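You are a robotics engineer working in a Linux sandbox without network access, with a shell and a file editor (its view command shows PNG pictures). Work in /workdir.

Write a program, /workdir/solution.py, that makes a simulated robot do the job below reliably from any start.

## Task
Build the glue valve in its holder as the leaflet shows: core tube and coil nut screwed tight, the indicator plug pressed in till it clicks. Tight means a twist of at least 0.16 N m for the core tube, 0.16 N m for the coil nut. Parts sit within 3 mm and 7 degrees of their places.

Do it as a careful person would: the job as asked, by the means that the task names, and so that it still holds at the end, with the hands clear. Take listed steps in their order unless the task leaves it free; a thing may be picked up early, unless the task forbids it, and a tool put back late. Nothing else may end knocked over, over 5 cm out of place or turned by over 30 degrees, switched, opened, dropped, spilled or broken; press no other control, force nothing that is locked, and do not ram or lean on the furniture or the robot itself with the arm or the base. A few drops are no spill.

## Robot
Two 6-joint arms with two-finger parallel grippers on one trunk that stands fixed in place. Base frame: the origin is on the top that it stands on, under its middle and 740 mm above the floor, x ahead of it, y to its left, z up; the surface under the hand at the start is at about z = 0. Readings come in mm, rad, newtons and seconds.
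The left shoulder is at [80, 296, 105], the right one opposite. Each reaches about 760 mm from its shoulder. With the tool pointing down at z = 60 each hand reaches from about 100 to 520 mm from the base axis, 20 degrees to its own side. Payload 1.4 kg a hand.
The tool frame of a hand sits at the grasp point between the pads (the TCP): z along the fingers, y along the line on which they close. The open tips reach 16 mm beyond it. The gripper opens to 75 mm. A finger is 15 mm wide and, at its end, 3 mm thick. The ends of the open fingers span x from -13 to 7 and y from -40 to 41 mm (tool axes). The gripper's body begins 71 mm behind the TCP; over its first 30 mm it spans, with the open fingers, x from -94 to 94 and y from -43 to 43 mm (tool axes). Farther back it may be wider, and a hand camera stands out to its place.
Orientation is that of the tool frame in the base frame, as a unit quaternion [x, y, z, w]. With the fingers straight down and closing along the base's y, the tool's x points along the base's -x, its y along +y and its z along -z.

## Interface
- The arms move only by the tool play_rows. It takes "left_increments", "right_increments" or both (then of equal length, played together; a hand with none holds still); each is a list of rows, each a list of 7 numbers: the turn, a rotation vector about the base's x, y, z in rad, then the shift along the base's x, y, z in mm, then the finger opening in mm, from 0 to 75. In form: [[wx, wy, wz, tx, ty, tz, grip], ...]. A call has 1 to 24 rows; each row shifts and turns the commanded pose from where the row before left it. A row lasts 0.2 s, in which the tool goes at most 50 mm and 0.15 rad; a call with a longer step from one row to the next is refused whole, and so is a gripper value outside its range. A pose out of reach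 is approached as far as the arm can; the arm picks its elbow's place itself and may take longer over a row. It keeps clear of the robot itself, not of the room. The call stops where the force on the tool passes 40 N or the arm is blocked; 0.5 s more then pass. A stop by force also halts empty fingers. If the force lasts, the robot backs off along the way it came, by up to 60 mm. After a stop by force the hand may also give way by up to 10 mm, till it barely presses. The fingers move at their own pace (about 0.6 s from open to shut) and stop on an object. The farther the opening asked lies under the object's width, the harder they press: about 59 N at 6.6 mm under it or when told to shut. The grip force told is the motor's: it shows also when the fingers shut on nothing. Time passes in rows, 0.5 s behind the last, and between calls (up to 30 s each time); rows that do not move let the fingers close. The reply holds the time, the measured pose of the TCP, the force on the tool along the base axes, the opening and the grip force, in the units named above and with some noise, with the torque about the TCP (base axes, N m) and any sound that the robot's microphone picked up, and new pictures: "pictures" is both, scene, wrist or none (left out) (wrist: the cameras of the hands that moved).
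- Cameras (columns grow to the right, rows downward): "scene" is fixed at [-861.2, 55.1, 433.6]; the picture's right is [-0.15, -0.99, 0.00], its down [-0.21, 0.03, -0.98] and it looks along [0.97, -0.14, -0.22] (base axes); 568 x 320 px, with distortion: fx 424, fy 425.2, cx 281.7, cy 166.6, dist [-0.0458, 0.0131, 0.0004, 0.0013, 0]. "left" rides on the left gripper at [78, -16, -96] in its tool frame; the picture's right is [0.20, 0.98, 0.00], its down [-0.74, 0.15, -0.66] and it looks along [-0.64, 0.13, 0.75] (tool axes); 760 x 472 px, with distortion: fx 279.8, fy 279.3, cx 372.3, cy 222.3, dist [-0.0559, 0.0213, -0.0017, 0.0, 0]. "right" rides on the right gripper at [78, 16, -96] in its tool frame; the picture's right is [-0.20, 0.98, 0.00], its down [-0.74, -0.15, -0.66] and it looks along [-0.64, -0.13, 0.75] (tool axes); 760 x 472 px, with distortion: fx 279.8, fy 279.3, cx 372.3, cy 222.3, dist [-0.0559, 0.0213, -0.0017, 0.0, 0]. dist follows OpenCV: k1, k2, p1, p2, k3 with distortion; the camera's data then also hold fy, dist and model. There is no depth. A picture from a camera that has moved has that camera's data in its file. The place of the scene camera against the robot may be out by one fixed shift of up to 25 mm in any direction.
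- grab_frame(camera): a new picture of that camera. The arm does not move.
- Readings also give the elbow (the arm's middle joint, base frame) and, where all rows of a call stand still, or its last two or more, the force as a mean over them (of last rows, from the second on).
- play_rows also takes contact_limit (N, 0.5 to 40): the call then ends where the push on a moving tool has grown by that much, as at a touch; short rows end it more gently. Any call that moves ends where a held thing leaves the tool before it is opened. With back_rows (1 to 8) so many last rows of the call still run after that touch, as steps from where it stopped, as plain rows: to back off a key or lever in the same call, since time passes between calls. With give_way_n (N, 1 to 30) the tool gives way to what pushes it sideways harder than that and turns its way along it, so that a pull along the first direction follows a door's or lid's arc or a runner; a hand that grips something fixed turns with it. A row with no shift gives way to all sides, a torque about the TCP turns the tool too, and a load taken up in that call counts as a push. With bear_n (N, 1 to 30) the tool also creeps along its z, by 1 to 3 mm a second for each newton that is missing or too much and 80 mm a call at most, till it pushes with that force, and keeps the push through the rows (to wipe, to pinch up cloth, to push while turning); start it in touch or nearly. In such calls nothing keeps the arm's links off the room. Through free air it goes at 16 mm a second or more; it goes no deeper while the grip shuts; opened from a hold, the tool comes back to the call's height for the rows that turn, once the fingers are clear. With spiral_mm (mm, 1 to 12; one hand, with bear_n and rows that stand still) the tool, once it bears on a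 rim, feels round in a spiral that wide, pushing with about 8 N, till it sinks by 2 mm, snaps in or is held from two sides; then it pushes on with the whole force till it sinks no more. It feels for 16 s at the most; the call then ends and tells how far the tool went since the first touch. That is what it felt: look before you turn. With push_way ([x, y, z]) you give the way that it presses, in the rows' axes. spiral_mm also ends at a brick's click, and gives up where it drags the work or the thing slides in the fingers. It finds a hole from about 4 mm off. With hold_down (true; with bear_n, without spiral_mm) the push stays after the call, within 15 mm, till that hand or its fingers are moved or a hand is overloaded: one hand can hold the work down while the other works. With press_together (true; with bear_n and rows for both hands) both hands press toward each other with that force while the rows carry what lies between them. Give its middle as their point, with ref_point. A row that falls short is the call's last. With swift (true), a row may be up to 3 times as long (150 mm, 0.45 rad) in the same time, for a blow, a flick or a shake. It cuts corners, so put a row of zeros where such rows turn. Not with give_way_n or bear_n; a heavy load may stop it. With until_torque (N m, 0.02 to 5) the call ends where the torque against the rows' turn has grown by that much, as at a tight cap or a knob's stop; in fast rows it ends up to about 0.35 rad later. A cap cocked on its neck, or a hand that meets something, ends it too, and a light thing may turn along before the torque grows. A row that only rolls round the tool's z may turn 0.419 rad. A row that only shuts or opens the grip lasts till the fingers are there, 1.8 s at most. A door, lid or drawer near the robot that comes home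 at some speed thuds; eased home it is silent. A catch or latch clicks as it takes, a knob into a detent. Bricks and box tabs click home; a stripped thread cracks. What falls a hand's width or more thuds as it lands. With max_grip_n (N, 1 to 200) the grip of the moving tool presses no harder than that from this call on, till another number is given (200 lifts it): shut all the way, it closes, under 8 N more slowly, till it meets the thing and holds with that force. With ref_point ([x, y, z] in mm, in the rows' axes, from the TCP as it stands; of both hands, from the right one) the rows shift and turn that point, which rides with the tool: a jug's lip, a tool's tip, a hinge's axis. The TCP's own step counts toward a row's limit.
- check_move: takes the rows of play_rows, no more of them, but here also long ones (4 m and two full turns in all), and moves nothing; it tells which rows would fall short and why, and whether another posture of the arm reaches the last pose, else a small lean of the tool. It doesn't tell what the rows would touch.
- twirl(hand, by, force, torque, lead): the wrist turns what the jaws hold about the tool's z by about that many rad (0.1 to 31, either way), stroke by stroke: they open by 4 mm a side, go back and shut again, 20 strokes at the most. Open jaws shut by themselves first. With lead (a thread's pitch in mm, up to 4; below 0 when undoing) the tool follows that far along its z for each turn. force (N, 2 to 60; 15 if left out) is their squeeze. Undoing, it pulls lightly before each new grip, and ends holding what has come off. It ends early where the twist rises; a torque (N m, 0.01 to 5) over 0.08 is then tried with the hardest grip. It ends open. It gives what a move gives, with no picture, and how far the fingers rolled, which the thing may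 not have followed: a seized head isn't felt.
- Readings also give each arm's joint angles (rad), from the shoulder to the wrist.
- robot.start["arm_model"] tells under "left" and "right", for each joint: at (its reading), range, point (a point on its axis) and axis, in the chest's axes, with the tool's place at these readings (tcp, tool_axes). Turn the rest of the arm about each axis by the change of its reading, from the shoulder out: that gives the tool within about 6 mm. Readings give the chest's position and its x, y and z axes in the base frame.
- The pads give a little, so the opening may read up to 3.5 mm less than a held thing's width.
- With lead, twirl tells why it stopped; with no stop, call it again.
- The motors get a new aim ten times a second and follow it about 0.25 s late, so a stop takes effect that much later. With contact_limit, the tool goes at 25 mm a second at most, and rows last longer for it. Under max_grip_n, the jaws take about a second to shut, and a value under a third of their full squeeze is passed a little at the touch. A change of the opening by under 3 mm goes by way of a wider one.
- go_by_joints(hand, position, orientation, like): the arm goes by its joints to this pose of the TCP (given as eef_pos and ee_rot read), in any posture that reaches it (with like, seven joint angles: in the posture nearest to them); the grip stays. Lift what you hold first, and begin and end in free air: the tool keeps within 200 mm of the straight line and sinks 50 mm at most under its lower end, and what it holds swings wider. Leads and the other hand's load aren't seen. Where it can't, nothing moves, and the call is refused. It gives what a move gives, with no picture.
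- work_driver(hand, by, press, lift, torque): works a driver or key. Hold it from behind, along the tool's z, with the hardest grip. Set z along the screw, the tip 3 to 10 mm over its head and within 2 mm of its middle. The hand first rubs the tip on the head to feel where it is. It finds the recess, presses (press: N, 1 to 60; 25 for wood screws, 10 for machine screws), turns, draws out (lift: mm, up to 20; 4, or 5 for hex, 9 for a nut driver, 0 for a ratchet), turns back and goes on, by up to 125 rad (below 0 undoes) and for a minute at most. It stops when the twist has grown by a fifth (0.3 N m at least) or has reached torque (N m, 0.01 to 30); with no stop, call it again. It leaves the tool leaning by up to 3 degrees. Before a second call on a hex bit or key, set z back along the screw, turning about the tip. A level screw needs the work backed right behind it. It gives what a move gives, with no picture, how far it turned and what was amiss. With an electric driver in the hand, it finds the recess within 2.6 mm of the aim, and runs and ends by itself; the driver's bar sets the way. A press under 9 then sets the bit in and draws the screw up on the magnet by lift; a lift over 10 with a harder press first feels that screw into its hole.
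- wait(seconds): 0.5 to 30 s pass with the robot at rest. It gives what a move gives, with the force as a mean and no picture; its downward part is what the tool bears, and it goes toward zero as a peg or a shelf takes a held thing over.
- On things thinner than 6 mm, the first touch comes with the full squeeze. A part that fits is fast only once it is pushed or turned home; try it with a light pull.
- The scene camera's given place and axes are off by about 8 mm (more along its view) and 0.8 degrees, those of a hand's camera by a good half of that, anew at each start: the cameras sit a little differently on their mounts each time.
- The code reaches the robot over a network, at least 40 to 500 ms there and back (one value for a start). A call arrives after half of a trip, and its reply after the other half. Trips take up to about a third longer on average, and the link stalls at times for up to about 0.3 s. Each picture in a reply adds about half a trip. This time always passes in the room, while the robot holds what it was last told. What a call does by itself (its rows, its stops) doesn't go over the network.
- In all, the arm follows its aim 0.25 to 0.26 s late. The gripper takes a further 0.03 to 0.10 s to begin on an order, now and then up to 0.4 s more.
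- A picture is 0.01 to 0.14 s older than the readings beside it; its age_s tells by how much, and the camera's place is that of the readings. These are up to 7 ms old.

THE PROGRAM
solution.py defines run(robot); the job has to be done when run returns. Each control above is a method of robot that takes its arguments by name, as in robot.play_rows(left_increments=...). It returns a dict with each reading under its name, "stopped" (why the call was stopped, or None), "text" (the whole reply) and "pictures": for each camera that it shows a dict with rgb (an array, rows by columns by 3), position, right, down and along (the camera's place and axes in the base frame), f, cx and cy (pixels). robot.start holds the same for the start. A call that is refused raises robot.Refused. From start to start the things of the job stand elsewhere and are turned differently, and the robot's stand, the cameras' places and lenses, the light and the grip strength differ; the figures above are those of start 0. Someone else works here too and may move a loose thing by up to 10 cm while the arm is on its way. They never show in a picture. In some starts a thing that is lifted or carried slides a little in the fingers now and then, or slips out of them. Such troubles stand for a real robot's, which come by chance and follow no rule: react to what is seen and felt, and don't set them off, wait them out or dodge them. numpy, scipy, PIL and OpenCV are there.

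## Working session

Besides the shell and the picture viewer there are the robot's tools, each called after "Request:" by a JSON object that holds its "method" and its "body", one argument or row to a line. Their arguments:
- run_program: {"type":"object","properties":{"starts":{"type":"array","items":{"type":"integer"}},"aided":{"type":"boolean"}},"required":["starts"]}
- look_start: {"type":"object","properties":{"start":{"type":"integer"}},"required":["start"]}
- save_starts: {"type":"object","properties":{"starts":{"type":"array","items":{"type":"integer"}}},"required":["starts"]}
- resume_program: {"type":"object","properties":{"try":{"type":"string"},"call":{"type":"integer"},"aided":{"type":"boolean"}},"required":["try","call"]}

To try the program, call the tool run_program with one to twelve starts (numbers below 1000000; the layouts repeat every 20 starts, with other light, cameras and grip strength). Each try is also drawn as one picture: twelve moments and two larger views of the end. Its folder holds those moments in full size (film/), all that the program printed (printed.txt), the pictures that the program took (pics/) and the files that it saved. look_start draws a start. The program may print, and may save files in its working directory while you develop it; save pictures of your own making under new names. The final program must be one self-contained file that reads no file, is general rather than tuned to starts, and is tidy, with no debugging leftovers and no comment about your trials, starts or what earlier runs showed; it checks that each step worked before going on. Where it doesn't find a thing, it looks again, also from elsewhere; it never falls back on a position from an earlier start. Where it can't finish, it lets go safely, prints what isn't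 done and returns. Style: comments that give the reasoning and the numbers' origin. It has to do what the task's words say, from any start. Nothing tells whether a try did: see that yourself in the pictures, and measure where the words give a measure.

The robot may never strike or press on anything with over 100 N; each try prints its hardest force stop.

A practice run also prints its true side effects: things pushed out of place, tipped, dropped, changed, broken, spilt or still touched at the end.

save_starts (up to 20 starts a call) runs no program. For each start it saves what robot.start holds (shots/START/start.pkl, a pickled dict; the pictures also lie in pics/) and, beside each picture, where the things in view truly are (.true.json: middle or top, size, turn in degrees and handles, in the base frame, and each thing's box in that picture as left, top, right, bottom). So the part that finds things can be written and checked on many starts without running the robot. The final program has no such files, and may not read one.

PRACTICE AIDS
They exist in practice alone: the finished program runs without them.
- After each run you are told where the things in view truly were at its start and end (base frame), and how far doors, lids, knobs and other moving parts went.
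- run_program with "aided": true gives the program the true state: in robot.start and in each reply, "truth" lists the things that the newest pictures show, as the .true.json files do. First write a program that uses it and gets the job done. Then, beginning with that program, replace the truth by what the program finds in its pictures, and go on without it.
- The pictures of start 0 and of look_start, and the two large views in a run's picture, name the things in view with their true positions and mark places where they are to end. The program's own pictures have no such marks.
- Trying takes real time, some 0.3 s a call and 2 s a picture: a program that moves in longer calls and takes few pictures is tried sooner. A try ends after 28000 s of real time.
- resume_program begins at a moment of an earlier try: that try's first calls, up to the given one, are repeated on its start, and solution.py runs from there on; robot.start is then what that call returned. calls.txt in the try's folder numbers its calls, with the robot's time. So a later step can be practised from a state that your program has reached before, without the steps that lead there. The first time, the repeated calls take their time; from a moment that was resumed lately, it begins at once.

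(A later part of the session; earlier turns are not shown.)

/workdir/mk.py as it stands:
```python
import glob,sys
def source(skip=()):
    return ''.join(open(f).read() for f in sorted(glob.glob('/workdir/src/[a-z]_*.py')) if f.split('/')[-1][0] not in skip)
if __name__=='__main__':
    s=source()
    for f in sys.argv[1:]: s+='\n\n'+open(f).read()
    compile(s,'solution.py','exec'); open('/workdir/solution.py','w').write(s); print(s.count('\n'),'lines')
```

View /workdir/v/a.png

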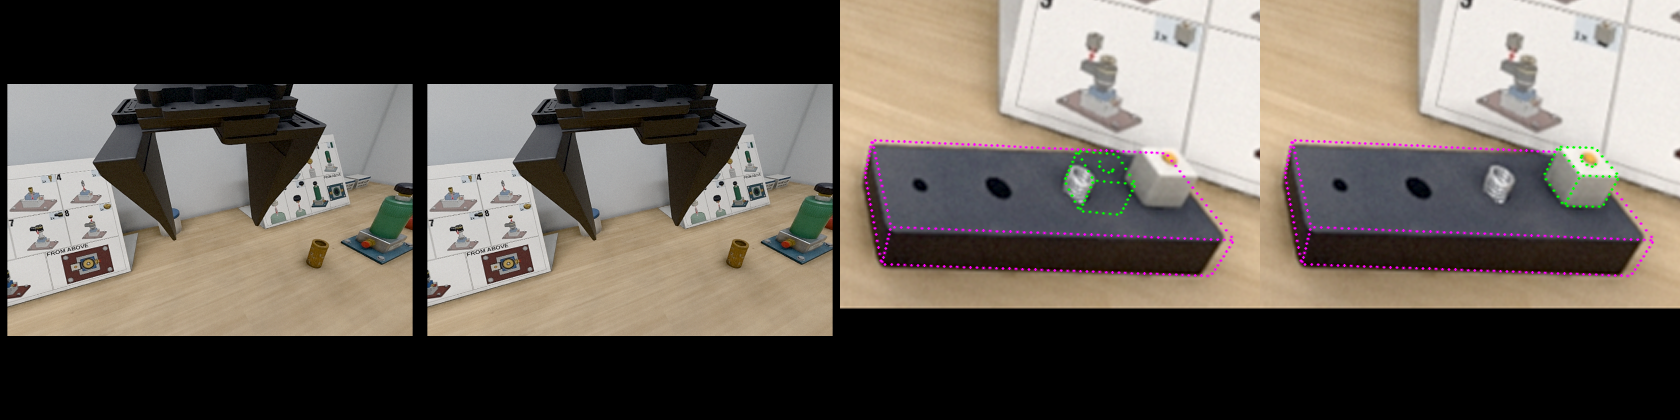

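```bash
cd /workdir && ls && wc -l src/*.py solution.py && cat b.sh && ls runs | tail -15 && ps aux | grep python | head
```

```text
b.sh
dev
ed.py
ld.py
lib.py
m.sh
mk.py
mont.py
obs.py
off.py
pics
rp.py
runs
shapes.py
shots
solution.py
src
start0
t1.py
t10.py
t11.py
t2.py
t3.py
t4.py
t5.py
t6.py
t7.py
t8.py
t9.py
tab.py
trace.txt
u1.py
u10.py
u11.py
u12.py
u13.py
u14.py
u15.py
u16.py
u2.py
u3.py
u4.py
u5.py
u6.py
u7.py
u8.py
u9.py
v
w1.py
w2.py
w3.py
w4.py
w5.py
w6.py
w7.py
w8.py
w9.py
x1.py
x2.py
x3.py
x4.py
x5.py
x6.py
y1.py
y2.py
y3.py
y4.py
y5.py
y6.py
y7.py
z1.py
z2.py
z3.py
z4.py
z5.py
z6.py
z7.py
z8.py
    98 src/a_head.py
   116 src/b_solids.py
    85 src/c_models.py
   152 src/d_view.py
    76 src/e_links.py
   141 src/f_belief.py
   234 src/g_world.py
   164 src/h_find.py
    64 src/i_room.py
   189 src/j_motion.py
   197 src/k_plan.py
   160 src/l_handle.py
   242 src/m_build.py
   126 src/n_task.py
  2165 solution.py
  4209 total
cd /workdir; python3 mk.py dev/log.py dev/common.py dev/${1:-e2}.py
032_start2
033_start0
033_start3
033_start4
033_start6
033_start7
033_start8
034_start0
034_start10
034_start11
034_start3
034_start6
034_start7
034_start8
034_start9
agent     7921  0.0  0.0   4320  2632 ?        S    04:31   0:00 grep python
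```

Request:
{"method": "run_program", "body": {
  "starts": [1,2,5,12,13,14,15,16],
  "aided": true
}}

```text
start 1: the program ran to its end; ended at 1910 s after 1004 calls; force stops 0; side effects: none; picture: runs/035_start1/film.png
truly, at the start (base frame, mm): valve body middle [300.0, -29.0, 18.0], turned -7.0 degrees; brass nozzle middle [322.0, -193.0, 17.0], turned -150.0 degrees; armature needle middle [388.0, 204.0, 6.0], turned -157.0 degrees; return spring middle [444.0, -7.0, 33.0], turned -88.0 degrees; round coil middle [396.0, -423.0, 18.0], turned -64.0 degrees; core tube middle [267.0, 41.0, 33.0], turned 31.0 degrees; coil nut middle [270.0, -185.0, 8.0], turned -136.0 degrees; indicator plug middle [446.0, -51.0, 39.0], turned -88.0 degrees; leaflet middle [613.0, -111.0, 133.0], turned -93.0 degrees; shim carton middle [680.0, 250.0, 26.0], turned -90.0 degrees; valve parts block middle [443.0, 15.0, 15.0], turned -88.0 degrees
truly, at the end (base frame, mm): valve body middle [375.0, -177.0, 44.0], turned -91.0 degrees; round coil middle [375.0, -157.0, 84.0], turned -92.0 degrees; core tube middle [375.0, -170.0, 85.0], turned -16.0 degrees; coil nut middle [375.0, -170.0, 111.0], turned -154.0 degrees; indicator plug middle [376.0, -138.0, 101.0], turned -92.0 degrees; valve parts block middle [443.0, 15.0, 15.0], turned -88.0 degrees; leaflet middle [613.0, -111.0, 133.0], turned -93.0 degrees
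@155 ! play_rows None ['left hand out of reach, approached as far as the arm can: row 23 (row 23: the arm would meet the other arm; short by 33.0 mm and 0.122 rad)']
@156 needle: the left arm stopped: it fell short of its aim
@157 ! play_rows None ['right hand out of reach, approached as far as the arm can: row 2 (row 2: the arm would meet the other arm; short by 4.0 mm and 0.0 rad)']
@158 needle: the right arm stopped: it fell short of its aim
@159 ! play_rows None ['right hand out of reach, approached as far as the arm can: row 3 (row 3: the arm would meet the other arm; short by 4.0 mm and 0.0 rad)']
@160 needle: the right arm stopped: it fell short of its aim
@161 ! play_rows None ['right hand out of reach, approached as far as the arm can: row 3 (row 3: the arm would meet the other arm; short by 4.0 mm and 0.0 rad)']
@162 needle: the right arm stopped: it fell short of its aim
@163 ! play_rows None ['right hand out of reach, approached as far as the arm can: row 1 (row 1: the arm would meet the other arm; short by 4.0 mm and 0.017 rad)']
@164 needle: the right arm stopped: it fell short of its aim
@165 ! play_rows None ['right hand out of reach, approached as far as the arm can: row 1 (row 1: the arm would meet the other arm; short by 4.0 mm and 0.017 rad)']
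@166 needle: the right arm stopped: it fell short of its aim
@167 ! play_rows None ['right hand out of reach, approached as far as the arm can: row 1 (row 1: the arm would meet the other arm; short by 4.0 mm and 0.017 rad)']
@168 needle: the right arm stopped: it fell short of its aim
@169 ! play_rows None ['right hand out of reach, approached as far as the arm can: row 2 (row 2: the arm would meet the other arm; short by 3.0 mm and 0.017 rad)']
@170 needle: the right arm stopped: it fell short of its aim
@519 The tube is tight: 0.38 N m.
@567 nut: no free way for the left arm
@583 nut: the nut is not seen where it was
@856 The nut is tight: 0.25 N m.
@903 plug: it does not click
@987 ! play_rows None ['heard: snap']
@1002 The valve is built.
@1002 bod 26/0/-91 noz 14/0/-142 nee 38/1/104 spr 78/1/-104 tub 52/0/-16 coi 66/0/-92 nut 103/0/-154 plu 83/0/-92
@1004 real 2371 cpu 130 sim 1910.2

start 2: the program ran to its end; ended at 1424 s after 849 calls; force stops 0; side effects: none; picture: runs/035_start2/film.png
truly, at the start (base frame, mm): valve body middle [281.0, 232.0, 18.0], turned -117.0 degrees; brass nozzle middle [377.0, 440.0, 17.0], turned 16.0 degrees; armature needle middle [316.0, 29.0, 6.0], turned 85.0 degrees; return spring middle [460.0, 344.0, 33.0], turned -99.0 degrees; round coil middle [408.0, -49.0, 18.0], turned 166.0 degrees; core tube middle [198.0, 145.0, 33.0], turned -53.0 degrees; coil nut middle [327.0, -13.0, 8.0], turned 8.0 degrees; indicator plug middle [453.0, 301.0, 39.0], turned -99.0 degrees; valve parts block middle [463.0, 366.0, 15.0], turned -99.0 degrees; clogged element middle [365.0, -510.0, 32.0], turned -90.0 degrees; leaflet middle [634.0, 130.0, 133.0], turned -90.0 degrees; grease tub middle [680.0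, -200.0, 37.0], turned -90.0 degrees; shim carton middle [680.0, 550.0, 26.0], turned -90.0 degrees; filter cover middle [345.0, -710.0, 89.0], turned -90.0 degrees
truly, at the end (base frame, mm): valve body middle [375.0, 123.0, 44.0], turned -91.0 degrees; round coil middle [374.0, 143.0, 84.0], turned -87.0 degrees; core tube middle [375.0, 130.0, 85.0], turned -114.0 degrees; coil nut middle [375.0, 130.0, 111.0], turned 37.0 degrees; indicator plug middle [373.0, 163.0, 101.0], turned 91.0 degrees; clogged element middle [365.0, -510.0, 32.0], turned -90.0 degrees; valve parts block middle [463.0, 366.0, 15.0], turned -99.0 degrees; filter cover middle [345.0, -710.0, 89.0], turned -90.0 degrees; leaflet middle [634.0, 130.0, 133.0], turned -90.0 degrees
@130 plan needle 12.9 right lean 90.0 at [298.  33.   6.] [ 194. -138.    6.]
@447 The tube is tight: 0.53 N m.
@449 coil: no free way for the left arm
@788 The nut is tight: 0.25 N m.
@831 ! play_rows None ['heard: snap']
@846 The valve is built.
@846 bod 26/0/-91 noz 14/0/-31 nee 38/1/149 spr 78/1/-138 tub 52/0/-114 coi 66/0/-87 nut 103/0/37 plu 83/0/91
@849 real 1973 cpu 113 sim 1423.6

start 5: the program ran to its end; ended at 3221 s after 1546 calls; force stops 0; side effects: none; picture: runs/035_start5/film.png
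truly, at the start (base frame, mm): valve body middle [306.0, 153.0, 18.0], turned -99.0 degrees; brass nozzle middle [449.0, 254.0, 17.0], turned -118.0 degrees; armature needle middle [331.0, -115.0, 6.0], turned 166.0 degrees; return spring middle [305.0, 270.0, 33.0], turned -100.0 degrees; round coil middle [319.0, -215.0, 18.0], turned 176.0 degrees; core tube middle [228.0, 29.0, 33.0], turned 43.0 degrees; indicator plug middle [298.0, 227.0, 39.0], turned -100.0 degrees; valve parts block middle [309.0, 292.0, 15.0], turned -100.0 degrees; grease tub middle [630.0, -300.0, 37.0], turned -90.0 degrees; shim carton middle [630.0, 450.0, 26.0], turned -90.0 degrees; leaflet middle [559.0, -17.0, 133.0], turned -90.0 degrees; clogged element middle [315.0, -610.0, 32.0], turned -90.0 degrees
truly, at the end (base frame, mm): valve body middle [325.0, 23.0, 44.0], turned -90.0 degrees; armature needle middle [324.0, 29.0, 62.0], turned -38.0 degrees; return spring middle [322.0, 29.0, 87.0], turned 52.0 degrees; round coil middle [319.0, -215.0, 18.0], turned 176.0 degrees; core tube middle [228.0, 29.0, 33.0], turned 43.0 degrees; indicator plug middle [298.0, 227.0, 39.0], turned -100.0 degrees; valve parts block middle [309.0, 292.0, 15.0], turned -100.0 degrees; clogged element middle [315.0, -610.0, 32.0], turned -90.0 degrees; grease tub middle [630.0, -300.0, 37.0], turned -90.0 degrees; shim carton middle [630.0, 450.0, 26.0], turned -90.0 degrees; leaflet middle [559.0, -17.0, 133.0], turned -90.0 degrees
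@130 plan needle 13.8 right lean 90.0 at [ 323. -141.    6.] [ 298. -137.    6.]
solution.py:1856: RuntimeWarning: Mean of empty slice.
  shot = self.lookout(points, points.mean(0) - shot.eye if shot else X + Y)
  ret = um.true_divide(
solution.py:1586: RuntimeWarning: Mean of empty slice.
  for arm in sorted(self.world.arms.values(), key=lambda arm: norm(arm.links.base - points.mean(0))):
solution.py:1563: RuntimeWarning: Mean of empty slice.
  target, eye = points.mean(0), self.world.belief.value[arm.name, 'camera'][:3, 3]
solution.py:2136: RuntimeWarning: Mean of empty slice.
  sh=_lookout(g,points,*a); trace('lookout',points.mean(0).round(),sh and (sh.arm.name,sh.eye.round())); return sh
@250 spring: the spring did not stay in the valve
@410 spring: the spring is not to be found
@446 spring: neither hand can take the spring where it is
@559 spring: the spring is not seen where it was
@683 spring: the spring is not seen where it was
@751 spring: the spring is not seen where it was
@917 spring: the spring is not to be found
@1030 spring: the spring is not seen where it was
@1198 spring: the spring is not to be found
@1366 spring: the spring is not to be found
@1512 spring: neither hand can take the spring where it is
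@1544 spring: neither hand can take the spring where it is
@1544 Not done: spring, tube, coil, nut, plug (the spring is not in place)
@1546 real 3783 cpu 1063 sim 3221.1

start 12: the program ran to its end; ended at 1753 s after 1038 calls; force stops 1, the hardest at 42 N; side effects: none; picture: runs/035_start12/film.png
truly, at the start (base frame, mm): valve body middle [255.0, -168.0, 18.0], turned 26.0 degrees; brass nozzle middle [210.0, -15.0, 17.0], turned 115.0 degrees; armature needle middle [143.0, 248.0, 6.0], turned -58.0 degrees; round coil middle [488.0, -172.0, 18.0], turned -136.0 degrees; core tube middle [189.0, -64.0, 33.0], turned 34.0 degrees; coil nut middle [258.0, -340.0, 8.0], turned 151.0 degrees; indicator plug middle [281.0, 64.0, 39.0], turned -25.0 degrees; shim carton middle [233.0, 445.0, 26.0], turned -45.0 degrees; valve parts block middle [222.0, 91.0, 15.0], turned -25.0 degrees; leaflet middle [498.0, 116.0, 133.0], turned -45.0 degrees; grease tub middle [764.0, -85.0, 37.0], turned -45.0 degrees; clogged element middle [760.0, -527.0, 32.0], turned -45.0 degrees
truly, at the end (base frame, mm): valve body middle [319.0, -72.0, 44.0], turned -46.0 degrees; round coil middle [305.0, -58.0, 84.0], turned -45.0 degrees; core tube middle [315.0, -67.0, 85.0], turned 14.0 degrees; coil nut middle [315.0, -67.0, 111.0], turned -49.0 degrees; indicator plug middle [291.0, -44.0, 101.0], turned -47.0 degrees; shim carton middle [247.0, 446.0, 26.0], turned -44.0 degrees; valve parts block middle [222.0, 91.0, 15.0], turned -25.0 degrees; leaflet middle [498.0, 116.0, 133.0], turned -45.0 degrees
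@173 plan needle 31.9 left lean -135.0 at [172. 263.   6.] [228. 286.   6.]
@213 needle: the fingers closed to 0 mm on the needle
@229 plan needle 21.8 left lean -128.0 at [174. 258.   6.] [202. 329.   6.]
@286 ! play_rows stopped in row 13 (left hand): the force on the tool passed its limit at 42 N (the readings are from after the stop); the commanded pose is now the measured one []
@287 needle: the left arm stopped: stopped in row 13 (left hand): the force on the tool passed its limit at 42 N (the readings are from after the stop); the commanded pose is now the measured one
@324 ! play_rows None ['right hand out of reach, approached as far as the arm can: row 5 (row 5: the arm would meet the other arm; short by 5.0 mm and 0.017 rad)']
@325 needle: the right arm stopped: it fell short of its aim
@632 The tube is tight: 0.41 N m.
@974 The nut is tight: 0.29 N m.
@1018 ! play_rows None ['heard: snap']
@1036 The valve is built.
@1036 bod 26/0/-46 noz 14/0/92 nee 38/1/48 spr 78/1/-49 tub 52/0/14 coi 66/0/-45 nut 103/0/-49 plu 83/0/-47
@1038 real 2209 cpu 130 sim 1752.5

start 13: the program ran to its end; ended at 263 s after 124 calls; force stops 0; side effects: none; picture: runs/035_start13/film.png
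truly, at the start (base frame, mm): valve body middle [434.0, 285.0, 18.0], turned 98.0 degrees; armature needle middle [451.0, 189.0, 6.0], turned 174.0 degrees; return spring middle [312.0, 315.0, 33.0], turned -93.0 degrees; round coil middle [422.0, 11.0, 18.0], turned 117.0 degrees; core tube middle [489.0, 70.0, 33.0], turned 72.0 degrees; coil nut middle [423.0, -88.0, 8.0], turned -26.0 degrees; indicator plug middle [310.0, 271.0, 39.0], turned -93.0 degrees; valve parts block middle [313.0, 336.0, 15.0], turned -93.0 degrees; clogged element middle [365.0, -510.0, 32.0], turned -90.0 degrees; leaflet middle [634.0, 130.0, 133.0], turned -90.0 degrees; grease tub middle [680.0, -200.0, 37.0], turned -90.0 degrees; shim carton middle [680.0, 550.0, 26.0], turned -90.0 degrees; filter cover middle [345.0, -710.0, 89.0], turned -90.0 degrees
truly, at the end (base frame, mm): valve body middle [434.0, 285.0, 18.0], turned 98.0 degrees; brass nozzle middle [217.0, 285.0, 17.0], turned 48.0 degrees; return spring middle [312.0, 315.0, 33.0], turned -93.0 degrees; round coil middle [422.0, 11.0, 18.0], turned 117.0 degrees; core tube middle [489.0, 70.0, 33.0], turned 72.0 degrees; coil nut middle [423.0, -88.0, 8.0], turned -26.0 degrees; indicator plug middle [310.0, 271.0, 39.0], turned -93.0 degrees; valve parts block middle [313.0, 336.0, 15.0], turned -93.0 degrees; clogged element middle [365.0, -510.0, 32.0], turned -90.0 degrees; filter cover middle [345.0, -710.0, 89.0], turned -90.0 degrees; leaflet middle [634.0, 130.0, 133.0], turned -90.0 degrees
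@122 Not done: body, nozzle, needle, spring, tube, coil, nut, plug (the tube is not to be found)
@124 real 457 cpu 75 sim 262.6

start 14: the program ran to its end; ended at 1549 s after 905 calls; force stops 0; side effects: none; picture: runs/035_start14/film.png
truly, at the start (base frame, mm): valve body middle [414.0, -214.0, 18.0], turned -35.0 degrees; brass nozzle middle [487.0, 179.0, 17.0], turned 61.0 degrees; armature needle middle [568.0, 155.0, 6.0], turned -140.0 degrees; return spring middle [336.0, 119.0, 33.0], turned -105.0 degrees; round coil middle [160.0, -101.0, 18.0], turned 118.0 degrees; core tube middle [316.0, -177.0, 33.0], turned -67.0 degrees; coil nut middle [261.0, -22.0, 8.0], turned 74.0 degrees; indicator plug middle [325.0, 77.0, 39.0], turned -105.0 degrees; valve parts block middle [341.0, 141.0, 15.0], turned -105.0 degrees; leaflet middle [622.0, -118.0, 133.0], turned -92.0 degrees; shim carton middle [680.0, 350.0, 26.0], turned -90.0 degrees; grease tub middle [680.0, -400.0, 37.0], turned -90.0 degrees; clogged element middle [365.0, -710.0, 32.0], turned -90.0 degrees
truly, at the end (base frame, mm): valve body middle [375.0, -77.0, 44.0], turned -91.0 degrees; round coil middle [375.0, -57.0, 84.0], turned -90.0 degrees; core tube middle [375.0, -70.0, 85.0], turned 86.0 degrees; coil nut middle [375.0, -70.0, 111.0], turned 68.0 degrees; indicator plug middle [375.0, -37.0, 101.0], turned -90.0 degrees; valve parts block middle [341.0, 141.0, 15.0], turned -105.0 degrees; clogged element middle [365.0, -710.0, 32.0], turned -90.0 degrees; leaflet middle [622.0, -118.0, 133.0], turned -92.0 degrees
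@501 The tube is tight: 0.44 N m.
@558 nut: the nut is not seen where it was
@851 The nut is tight: 0.29 N m.
@889 ! play_rows None ['heard: snap']
@902 The valve is built.
@902 bod 26/0/-91 noz 14/0/5 nee 38/1/101 spr 78/1/44 tub 52/0/86 coi 66/0/-90 nut 103/0/68 plu 83/0/-90
@905 real 2030 cpu 105 sim 1548.7

start 15: the program ran to its end; ended at 1528 s after 953 calls; force stops 0; side effects: none; picture: runs/035_start15/film.png
truly, at the start (base frame, mm): valve body middle [473.0, 92.0, 18.0], turned -57.0 degrees; brass nozzle middle [485.0, 174.0, 17.0], turned -168.0 degrees; armature needle middle [224.0, -30.0, 6.0], turned 79.0 degrees; return spring middle [394.0, 191.0, 33.0], turned -84.0 degrees; round coil middle [129.0, -122.0, 18.0], turned -160.0 degrees; core tube middle [398.0, -227.0, 33.0], turned -77.0 degrees; coil nut middle [476.0, -55.0, 8.0], turned 17.0 degrees; indicator plug middle [398.0, 148.0, 39.0], turned -84.0 degrees; valve parts block middle [391.0, 213.0, 15.0], turned -84.0 degrees; grease tub middle [680.0, -300.0, 37.0], turned -90.0 degrees; clogged element middle [365.0, -610.0, 32.0], turned -90.0 degrees; shim carton middle [680.0, 450.0, 26.0], turned -90.0 degrees; leaflet middle [626.0, -3.0, 133.0], turned -92.0 degrees
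truly, at the end (base frame, mm): valve body middle [375.0, 23.0, 44.0], turned -91.0 degrees; round coil middle [373.0, 43.0, 84.0], turned -83.0 degrees; core tube middle [375.0, 30.0, 85.0], turned -84.0 degrees; coil nut middle [375.0, 30.0, 111.0], turned 52.0 degrees; indicator plug middle [371.0, 63.0, 101.0], turned -85.0 degrees; valve parts block middle [391.0, 213.0, 15.0], turned -84.0 degrees; clogged element middle [365.0, -610.0, 32.0], turned -90.0 degrees
@333 tube: no free way for the left arm
@478 The tube is tight: 0.47 N m.
@481 coil: no free way for the left arm
@905 The nut is tight: 0.28 N m.
@935 ! play_rows None ['heard: snap']
@950 The valve is built.
@950 bod 26/0/-91 noz 14/0/153 nee 38/1/132 spr 78/1/51 tub 52/0/-84 coi 66/0/-83 nut 103/0/52 plu 83/0/-85
@953 real 2103 cpu 120 sim 1527.9

start 16: the program ran to its end; ended at 2003 s after 1041 calls; force stops 0; side effects: none; picture: runs/035_start16/film.png
truly, at the start (base frame, mm): valve body middle [437.0, -12.0, 18.0], turned 34.0 degrees; brass nozzle middle [210.0, 220.0, 17.0], turned 152.0 degrees; armature needle middle [375.0, -85.0, 6.0], turned 179.0 degrees; return spring middle [389.0, 223.0, 33.0], turned -72.0 degrees; round coil middle [174.0, -147.0, 18.0], turned 169.0 degrees; coil nut middle [250.0, 134.0, 8.0], turned -86.0 degrees; indicator plug middle [403.0, 181.0, 39.0], turned -72.0 degrees; valve parts block middle [383.0, 244.0, 15.0], turned -72.0 degrees; grease tub middle [630.0, -300.0, 37.0], turned -90.0 degrees; shim carton middle [630.0, 450.0, 26.0], turned -90.0 degrees; leaflet middle [584.0, 30.0, 133.0], turned -90.0 degrees; clogged element middle [315.0, -610.0, 32.0], turned -90.0 degrees
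truly, at the end (base frame, mm): valve body middle [325.0, 23.0, 44.0], turned -91.0 degrees; round coil middle [326.0, 43.0, 84.0], turned -91.0 degrees; core tube middle [325.0, 30.0, 85.0], turned 160.0 degrees; coil nut middle [325.0, 30.0, 111.0], turned -53.0 degrees; indicator plug middle [326.0, 63.0, 101.0], turned -92.0 degrees; valve parts block middle [383.0, 244.0, 15.0], turned -72.0 degrees; clogged element middle [315.0, -610.0, 32.0], turned -90.0 degrees; grease tub middle [630.0, -300.0, 37.0], turned -90.0 degrees
@175 plan needle 13.5 right lean 90.0 at [ 376. -113.    6.] [209. -14.   6.]
@517 The tube is tight: 0.40 N m.
@526 coil: the coil is not seen where it was
@553 coil: the coil is not seen where it was
@984 The nut is tight: 0.26 N m.
@1023 ! play_rows None ['heard: snap']
@1038 The valve is built.
@1038 bod 26/0/-91 noz 14/0/165 nee 38/1/92 spr 78/1/-102 tub 52/0/160 coi 66/0/-91 nut 103/0/-53 plu 83/0/-92
@1041 real 2494 cpu 128 sim 2003.2
```

```bash
cd /workdir && cat src/a_head.py src/b_solids.py src/c_models.py
```

```text
"""Build the glue valve in its holder with two soft arms and their hand cameras.

Units are mm, rad and N; a pose is a 4 x 4 matrix; a small change of a pose is a
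shift of its origin followed by a rotation vector (six numbers).
"""
import collections
import contextlib
import functools
import itertools

import cv2
import numpy as np
from scipy.spatial import ConvexHull

HANDS = ('right', 'left')
DEG = np.pi / 180
X, Y, Z = np.eye(3)


class Trouble(Exception):
    """A step did not work out; the text says what was seen or felt."""


# ---------------------------------------------------------------- poses

def skew(v):
    return np.cross(np.eye(3), np.asarray(v, float)[..., None, :])


def rot(v):
    """Rotation matrix of a rotation vector, or of a stack of them."""
    K = skew(v)
    a = np.linalg.norm(v, axis=-1)[..., None, None]
    return np.eye(3) + np.sinc(a / np.pi) * K + np.sinc(a / 2 / np.pi) ** 2 / 2 * K @ K


def rotvec(T):
    return cv2.Rodrigues(np.ascontiguousarray(T[:3, :3]))[0].ravel()


def pose(p=(0, 0, 0), R=np.eye(3)):
    T = np.zeros(np.broadcast_shapes(np.shape(p)[:-1], R.shape[:-2]) + (4, 4))
    T[..., :3, :3], T[..., :3, 3], T[..., 3, 3] = R, p, 1
    return T


def turn(axis, degrees):
    return pose(R=rot(np.multiply.outer(np.radians(degrees), axis)))


def inv(T):
    return np.linalg.inv(T)


def apply(T, points):
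    return np.asarray(points, float) @ T[:3, :3].T + T[:3, 3]


def norm(v):
    return np.linalg.norm(v, axis=-1)


def unit(v):
    return v / np.maximum(norm(v), 1e-12)[..., None]


def nudge(T, change):
    return pose(T[:3, 3] + change[:3], rot(change[3:]) @ T[:3, :3])


def change_to(T, start):
    """The change that nudges `start` to T."""
    return np.r_[T[:3, 3] - start[:3, 3], rotvec(T[:3, :3] @ start[:3, :3].T)]


def carry(lever):
    """Maps the change of a pose to that of a point fixed to it, `lever` away."""
    M = np.eye(6)
    M[:3, 3:] = -skew(lever)
    return M


def twice(T):
    """Turns both halves of a change by the rotation of T."""
    return np.kron(np.eye(2), T[:3, :3])


def spread(mm, degrees):
    """Covariance of a pose from standard deviations (one number or three each)."""
    return np.diag(np.r_[np.ones(3) * mm, np.ones(3) * degrees * DEG] ** 2)


def heading(v):
    return np.degrees(np.arctan2(v[1], v[0]))


def angle_between(u, v):
    return np.degrees(np.arccos(np.clip(unit(u) @ unit(v), -1, 1)))


# ---------------------------------------------------------------- solids
# A model is a list of solids. Each solid tells the edges that an eye sees of it,
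# where rays hit it, and how far points are from it.

class Lathe:
    """A turned solid: (radius, height) points, up the outside and then inward."""

    def __init__(self, paint, profile, T=np.eye(4), mute=()):
        self.paint, self.profile, self.T, self.back = paint, np.array(profile, float), T, inv(T)
        self.rings = [p for i, p in enumerate(self.profile) if p[0] > .5 and i not in mute]
        (r0, z0), (r1, z1) = self.profile[:-1].T, self.profile[1:].T
        self.bands = np.array([r0, z0, r1, z1])
        self.walls = self.bands[:, z1 > z0] if (z1 > z0).any() else self.bands
        r, z = r0.max(), self.profile[:, 1]
        self.corners = apply(T, list(itertools.product((-r, r), (-r, r), (z.min(), z.max()))))

    def edges(self, eye, gap):
        eye = apply(self.back, eye)
        points, ways = [np.zeros((0, 3))], [np.zeros((0, 3))]
        for r, z in self.rings:
            a = np.linspace(0, 2 * np.pi, max(8, int(2 * np.pi * r / gap)), endpoint=False)
            points.append(np.c_[r * np.cos(a), r * np.sin(a), z + 0 * a])
            ways.append(np.c_[-np.sin(a), np.cos(a), 0 * a])
        for r0, z0, r1, z1 in self.walls.T:
            if z1 - z0 < .9:
                continue
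            # A cone's outline lies where its tangent plane passes through the eye.
            c = (r0 + (r1 - r0) * (eye[2] - z0) / (z1 - z0)) / max(norm(eye[:2]), 1e-6)
            for a in np.arctan2(eye[1], eye[0]) + np.arccos(c) * np.array([1, -1]) if abs(c) < 1 else ():
                out = np.array([np.cos(a), np.sin(a), 0])
                add_line(points, ways, r0 * out + z0 * Z, r1 * out + z1 * Z, gap)
        return apply(self.T, np.vstack(points)), np.vstack(ways) @ self.T[:3, :3].T

    def hit(self, eye, rays):
        e, d = apply(self.back, eye), rays @ self.T[:3, :3]
        r0, z0, r1, z1 = self.bands[:, :, None]
        rise = np.where(z1 == z0, 1e-3, z1 - z0)
        slope = (r1 - r0) / rise
        u, w = r0 + slope * (e[2] - z0), slope * d[:, 2]
        a, b, c = d[:, 0] ** 2 + d[:, 1] ** 2 - w * w, d[:, :2] @ e[:2] - u * w, e[:2] @ e[:2] - u * u
        with np.errstate(all='ignore'):
            t = (np.sqrt(b * b - a * c) * [[[1]], [[-1]]] - b) / a
            share = (e[2] + t * d[:, 2] - z0) / rise
            return np.where((share >= 0) & (share <= 1) & (t > 0), t, np.inf).min((0, 1))

    def distance(self, points):
        p = apply(self.back, points)
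        r0, z0, r1, z1 = self.walls[:, :, None]
        aside, along = norm(p[:, :2]) - np.maximum(r0, r1), np.maximum(z0 - p[:, 2], p[:, 2] - z1)
        outside = np.hypot(np.maximum(aside, 0), np.maximum(along, 0))
        return (outside + np.minimum(np.maximum(aside, along), 0)).min(0)


class Hull:
    """A convex solid. `lines` is 'all', 'outline' or None: the edges that show."""

    def __init__(self, paint, corners, lines='all'):
        self.paint, self.corners, self.lines = paint, np.array(corners, float), lines
        hull = ConvexHull(self.corners)
        self.faces = hull.equations
        self.creases = sorted(
            (*sorted(np.delete(corner_ids, k)), f, g)
            for f, (corner_ids, beside) in enumerate(zip(hull.simplices, hull.neighbors))
            for k, g in enumerate(beside) if g > f and self.faces[f, :3] @ self.faces[g, :3] < .9999)

    def edges(self, eye, gap):
        points, ways = [np.zeros((0, 3))], [np.zeros((0, 3))]
        front = self.faces @ np.r_[eye, 1] > 0
        for i, j, f, g in self.creases if self.lines else ():
            if front[f] != front[g] or front[f] and self.lines == 'all':
                add_line(points, ways, self.corners[i], self.corners[j], gap)
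        return np.vstack(points), np.vstack(ways)

    def hit(self, eye, rays):
        rate = rays @ self.faces[:, :3].T
        t = -(self.faces @ np.r_[eye, 1]) / np.where(rate == 0, 1e-12, rate)
        enter, leave = np.where(rate < 0, t, -np.inf).max(1), np.where(rate >= 0, t, np.inf).min(1)
        return np.where((enter < leave) & (enter > 0), enter, np.inf)

    def distance(self, points):
        return (points @ self.faces[:, :3].T + self.faces[:, 3]).max(1)


def add_line(points, ways, a, b, gap):
    n = int(norm(b - a) / gap + .5)
    points.append(a + np.outer((np.arange(n) + .5) / max(n, 1), b - a))
    ways.append(np.tile(unit(b - a), (n, 1)))


def box(paint, x, y, z, lines='all'):
    return Hull(paint, list(itertools.product(x, y, z)), lines)


def corners_of(model):
    return np.vstack([solid.corners for solid in model])


def cast(placed, eye, rays):
    """How far each ray gets among (model, pose) pairs, and the paint that it meets (0: none)."""
    reach, paint = np.full(len(rays), np.inf), np.zeros(len(rays), np.uint8)
    for model, T in placed:
        e, d = apply(inv(T), eye), rays @ T[:3, :3]
        corners = corners_of(model)
        middle = (corners.min(0) + corners.max(0)) / 2 - e
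        near = np.flatnonzero(middle @ middle - (d @ middle) ** 2 < norm(corners - e - middle).max() ** 2)
        for solid in model if len(near) else ():
            far = solid.hit(e, d[near])
            first = far < reach[near]
            reach[near[first]], paint[near[first]] = far[first], solid.paint
    return reach, paint


def first_hit(placed, eye, rays):
    return cast(placed, eye, rays)[0]


# ---------------------------------------------------------------- the things' shapes
# Measured in close pictures. A part's origin is the middle of its lower end, z is its axis as
# it sits in the valve, and x points to the red inlet or the socket.

WOOD, BLUE, BRASS, GREY, BLACK, RED, HIDDEN = range(7)      # the paints that are told apart


def holder_model(g=(62, 44, 27, 6.7, 24.5, 35.8, 18.9, 8.9, 52.2, 34.1, 7.1, 1.75, 6)):
    a, b, c, plate, floor, top, pocket, notch, bolt_x, bolt_y, washer, thick, hole = g
    model = [box(RED, (-a, a), (-b, b), (0, plate)),
             box(GREY, (-c, c), (-c, c), (plate, floor)),
             box(GREY, (-c, -pocket), (-c, c), (floor, top)),
             box(GREY, (-28, 28), (-39, -33.5), (plate, plate + .1), None),       # the lettering
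             Lathe(BLACK, [(hole, floor + .1), (0, floor + .1)])]
    for s in (1, -1):
        model += [box(GREY, (-pocket, c), (s * pocket, s * c), (floor, top)),
                  box(GREY, (pocket, c), (s * notch, s * pocket), (floor, top))]
        for x in (bolt_x, -bolt_x):
            T = pose((x, s * bolt_y, plate))
            model += [Lathe(GREY, [(washer, 0), (washer, thick), (0, thick)], T, mute=(0,)),
                      Lathe(GREY, [(4.7, thick), (4.7, thick + 4), (0, thick + 4)], T, mute=(0, 1))]
    return model


PAD = np.array([2.3, 0, 10])        # the middle of a pad's end, in the tool frame


@functools.lru_cache(100)
def hand_model(opening):
    """The fingers, their rail and the motor, in the tool frame."""
    model = [box(BLACK, (-72, -10), (-64, 64), (-84, -60), None),
             box(BLACK, (-78, -8), (-43, 43), (-130, -84), None)]
    for s in (1, -1):
        tip = [(7.2, 3.2, 16.2), (7.2, -.2, 16.2), (-2.7, -.5, 13.8), (-2.7, 2.6, 13.8)]
        knee = [(7.4, 6.2, -8), (7.4, 0, -8), (-21.6, -.3, -8), (-21.6, 3, -8)]
        root = [(7.4, 26, -58), (7.4, 3.5, -58), (-62, 1.4, -58), (-62, 10, -58)]
        model += [Hull(BLACK, (np.array(ends + knee) + Y * opening / 2) * [1, s, 1], 'outline')
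                  for ends in (tip, root)]
    return model


def along_x(height):
    return pose((0, 0, height)) @ turn(Y, 90)


def band(paint, radius, low, high):
    return Lathe(paint, [(radius + .05, low), (radius + .05, high)])


MODELS = {
    'holder': holder_model(),
    'body': [box(BLUE, (-18, 18), (-18, 18), (0, 26)),
             Lathe(GREY, [(9.85, 26), (9.85, 35.7), (6.75, 35.7), (6.75, 26)], mute=(3,)),
             Lathe(BRASS, [(6.2, 18), (6.2, 28.8), (0, 28.8)], along_x(11)),
             Lathe(RED, [(4.5, 28.8), (4.5, 33), (0, 33)], along_x(11))],
    'nozzle': [Lathe(BRASS, [(0, 0), (.85, 0), (3.6, 8.3), (3.6, 20.5), (6.45, 20.8), (6.45, 34), (3.85, 34), (0, 26)],
                     mute=(2, 3))],
    'needle': [Lathe(GREY, [(0, 0), (.6, 0), (1.1, 2), (1.1, 14.3), (6.3, 14.8), (6.3, 40), (2.9, 40), (2.9, 48), (0, 48)],
                     mute=(2, 3)),
               band(BLACK, 6.3, 30.1, 32.8)],
    'spring': [Lathe(GREY, [(6, 0), (6, 18), (4.4, 18), (4.4, 0)], mute=(0, 3))],
    'tube': [Lathe(GREY, [(0, 0), (15, 0), (15, 13), (14.5, 13.9), (9, 13.9), (9, 48.7), (7.9, 50.2), (4, 50.2),
                             (4, 63.1), (2.9, 65), (0, 65)], mute=(3,))],
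    'coil': [Lathe(BLACK, [(0, 0), (17.9, 0), (17.9, 35.8), (9.5, 35.8), (9.5, 0)], mute=(4,)),
             band(BRASS, 17.9, 27.6, 33.1), band(WOOD, 17.9, 2, 8.6),
             box(BLACK, (14, 44.8), (-10.9, 10.9), (6.3, 26)),
             box(BLACK, (24.8, 40.8), (-5.5, 5.5), (25, 26.05))],
    'nut': [Lathe(BRASS, [(0, 0), (10, 0), (10, 5.3), (13.1, 5.6), (13.1, 15), (12.3, 16), (4.6, 16), (4.6, 0)],
                  mute=(1, 2, 7))],
    'plug': [box(GREY, (-10.8, 10.8), (-8.9, 8.9), (9, 32.8)),
             Lathe(BRASS, [(3.2, 32.8), (3.2, 35), (0, 35)], mute=(1,)),
             box(BLACK, (-7.5, 7.5), (-5, 5), (0, 9))],
    'rack': [box(BLACK, (-90, 90), (-26, 26), (0, 30))],
    'leaflet': [Hull(HIDDEN, [(x, y, z) for x in (-216, 216) for y, z in ((-98, 0), (40, 275), (96, 0))]),
                box(HIDDEN, (-2000, 2000), (110, 300), (0, 2000))],         # the wall behind it
}
# The mast and the arms' feet, as thick as the robot's own guard takes them (asked with check_move).
MOUNTS = [Lathe(HIDDEN, [(62, 0), (62, 130), (34, 150), (34, 900)]),
          *(Lathe(HIDDEN, [(76, 0), (76, 125), (0, 125)], pose((60, y, 0))) for y in (-300, 300)),
          *(box(HIDDEN, (22, 102), (y - 97, y + 97), (0, 8)) for y in (-300, 300))], np.eye(4)
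PARTS = ('body', 'nozzle', 'needle', 'spring', 'tube', 'coil', 'nut', 'plug')     # the leaflet's order
ROUND = ('nozzle', 'needle', 'spring', 'tube', 'nut')
LOOSE = ('rack', 'plug', 'spring', 'body', 'coil', 'nut', 'nozzle', 'tube', 'needle')   # the easily mistaken last
```

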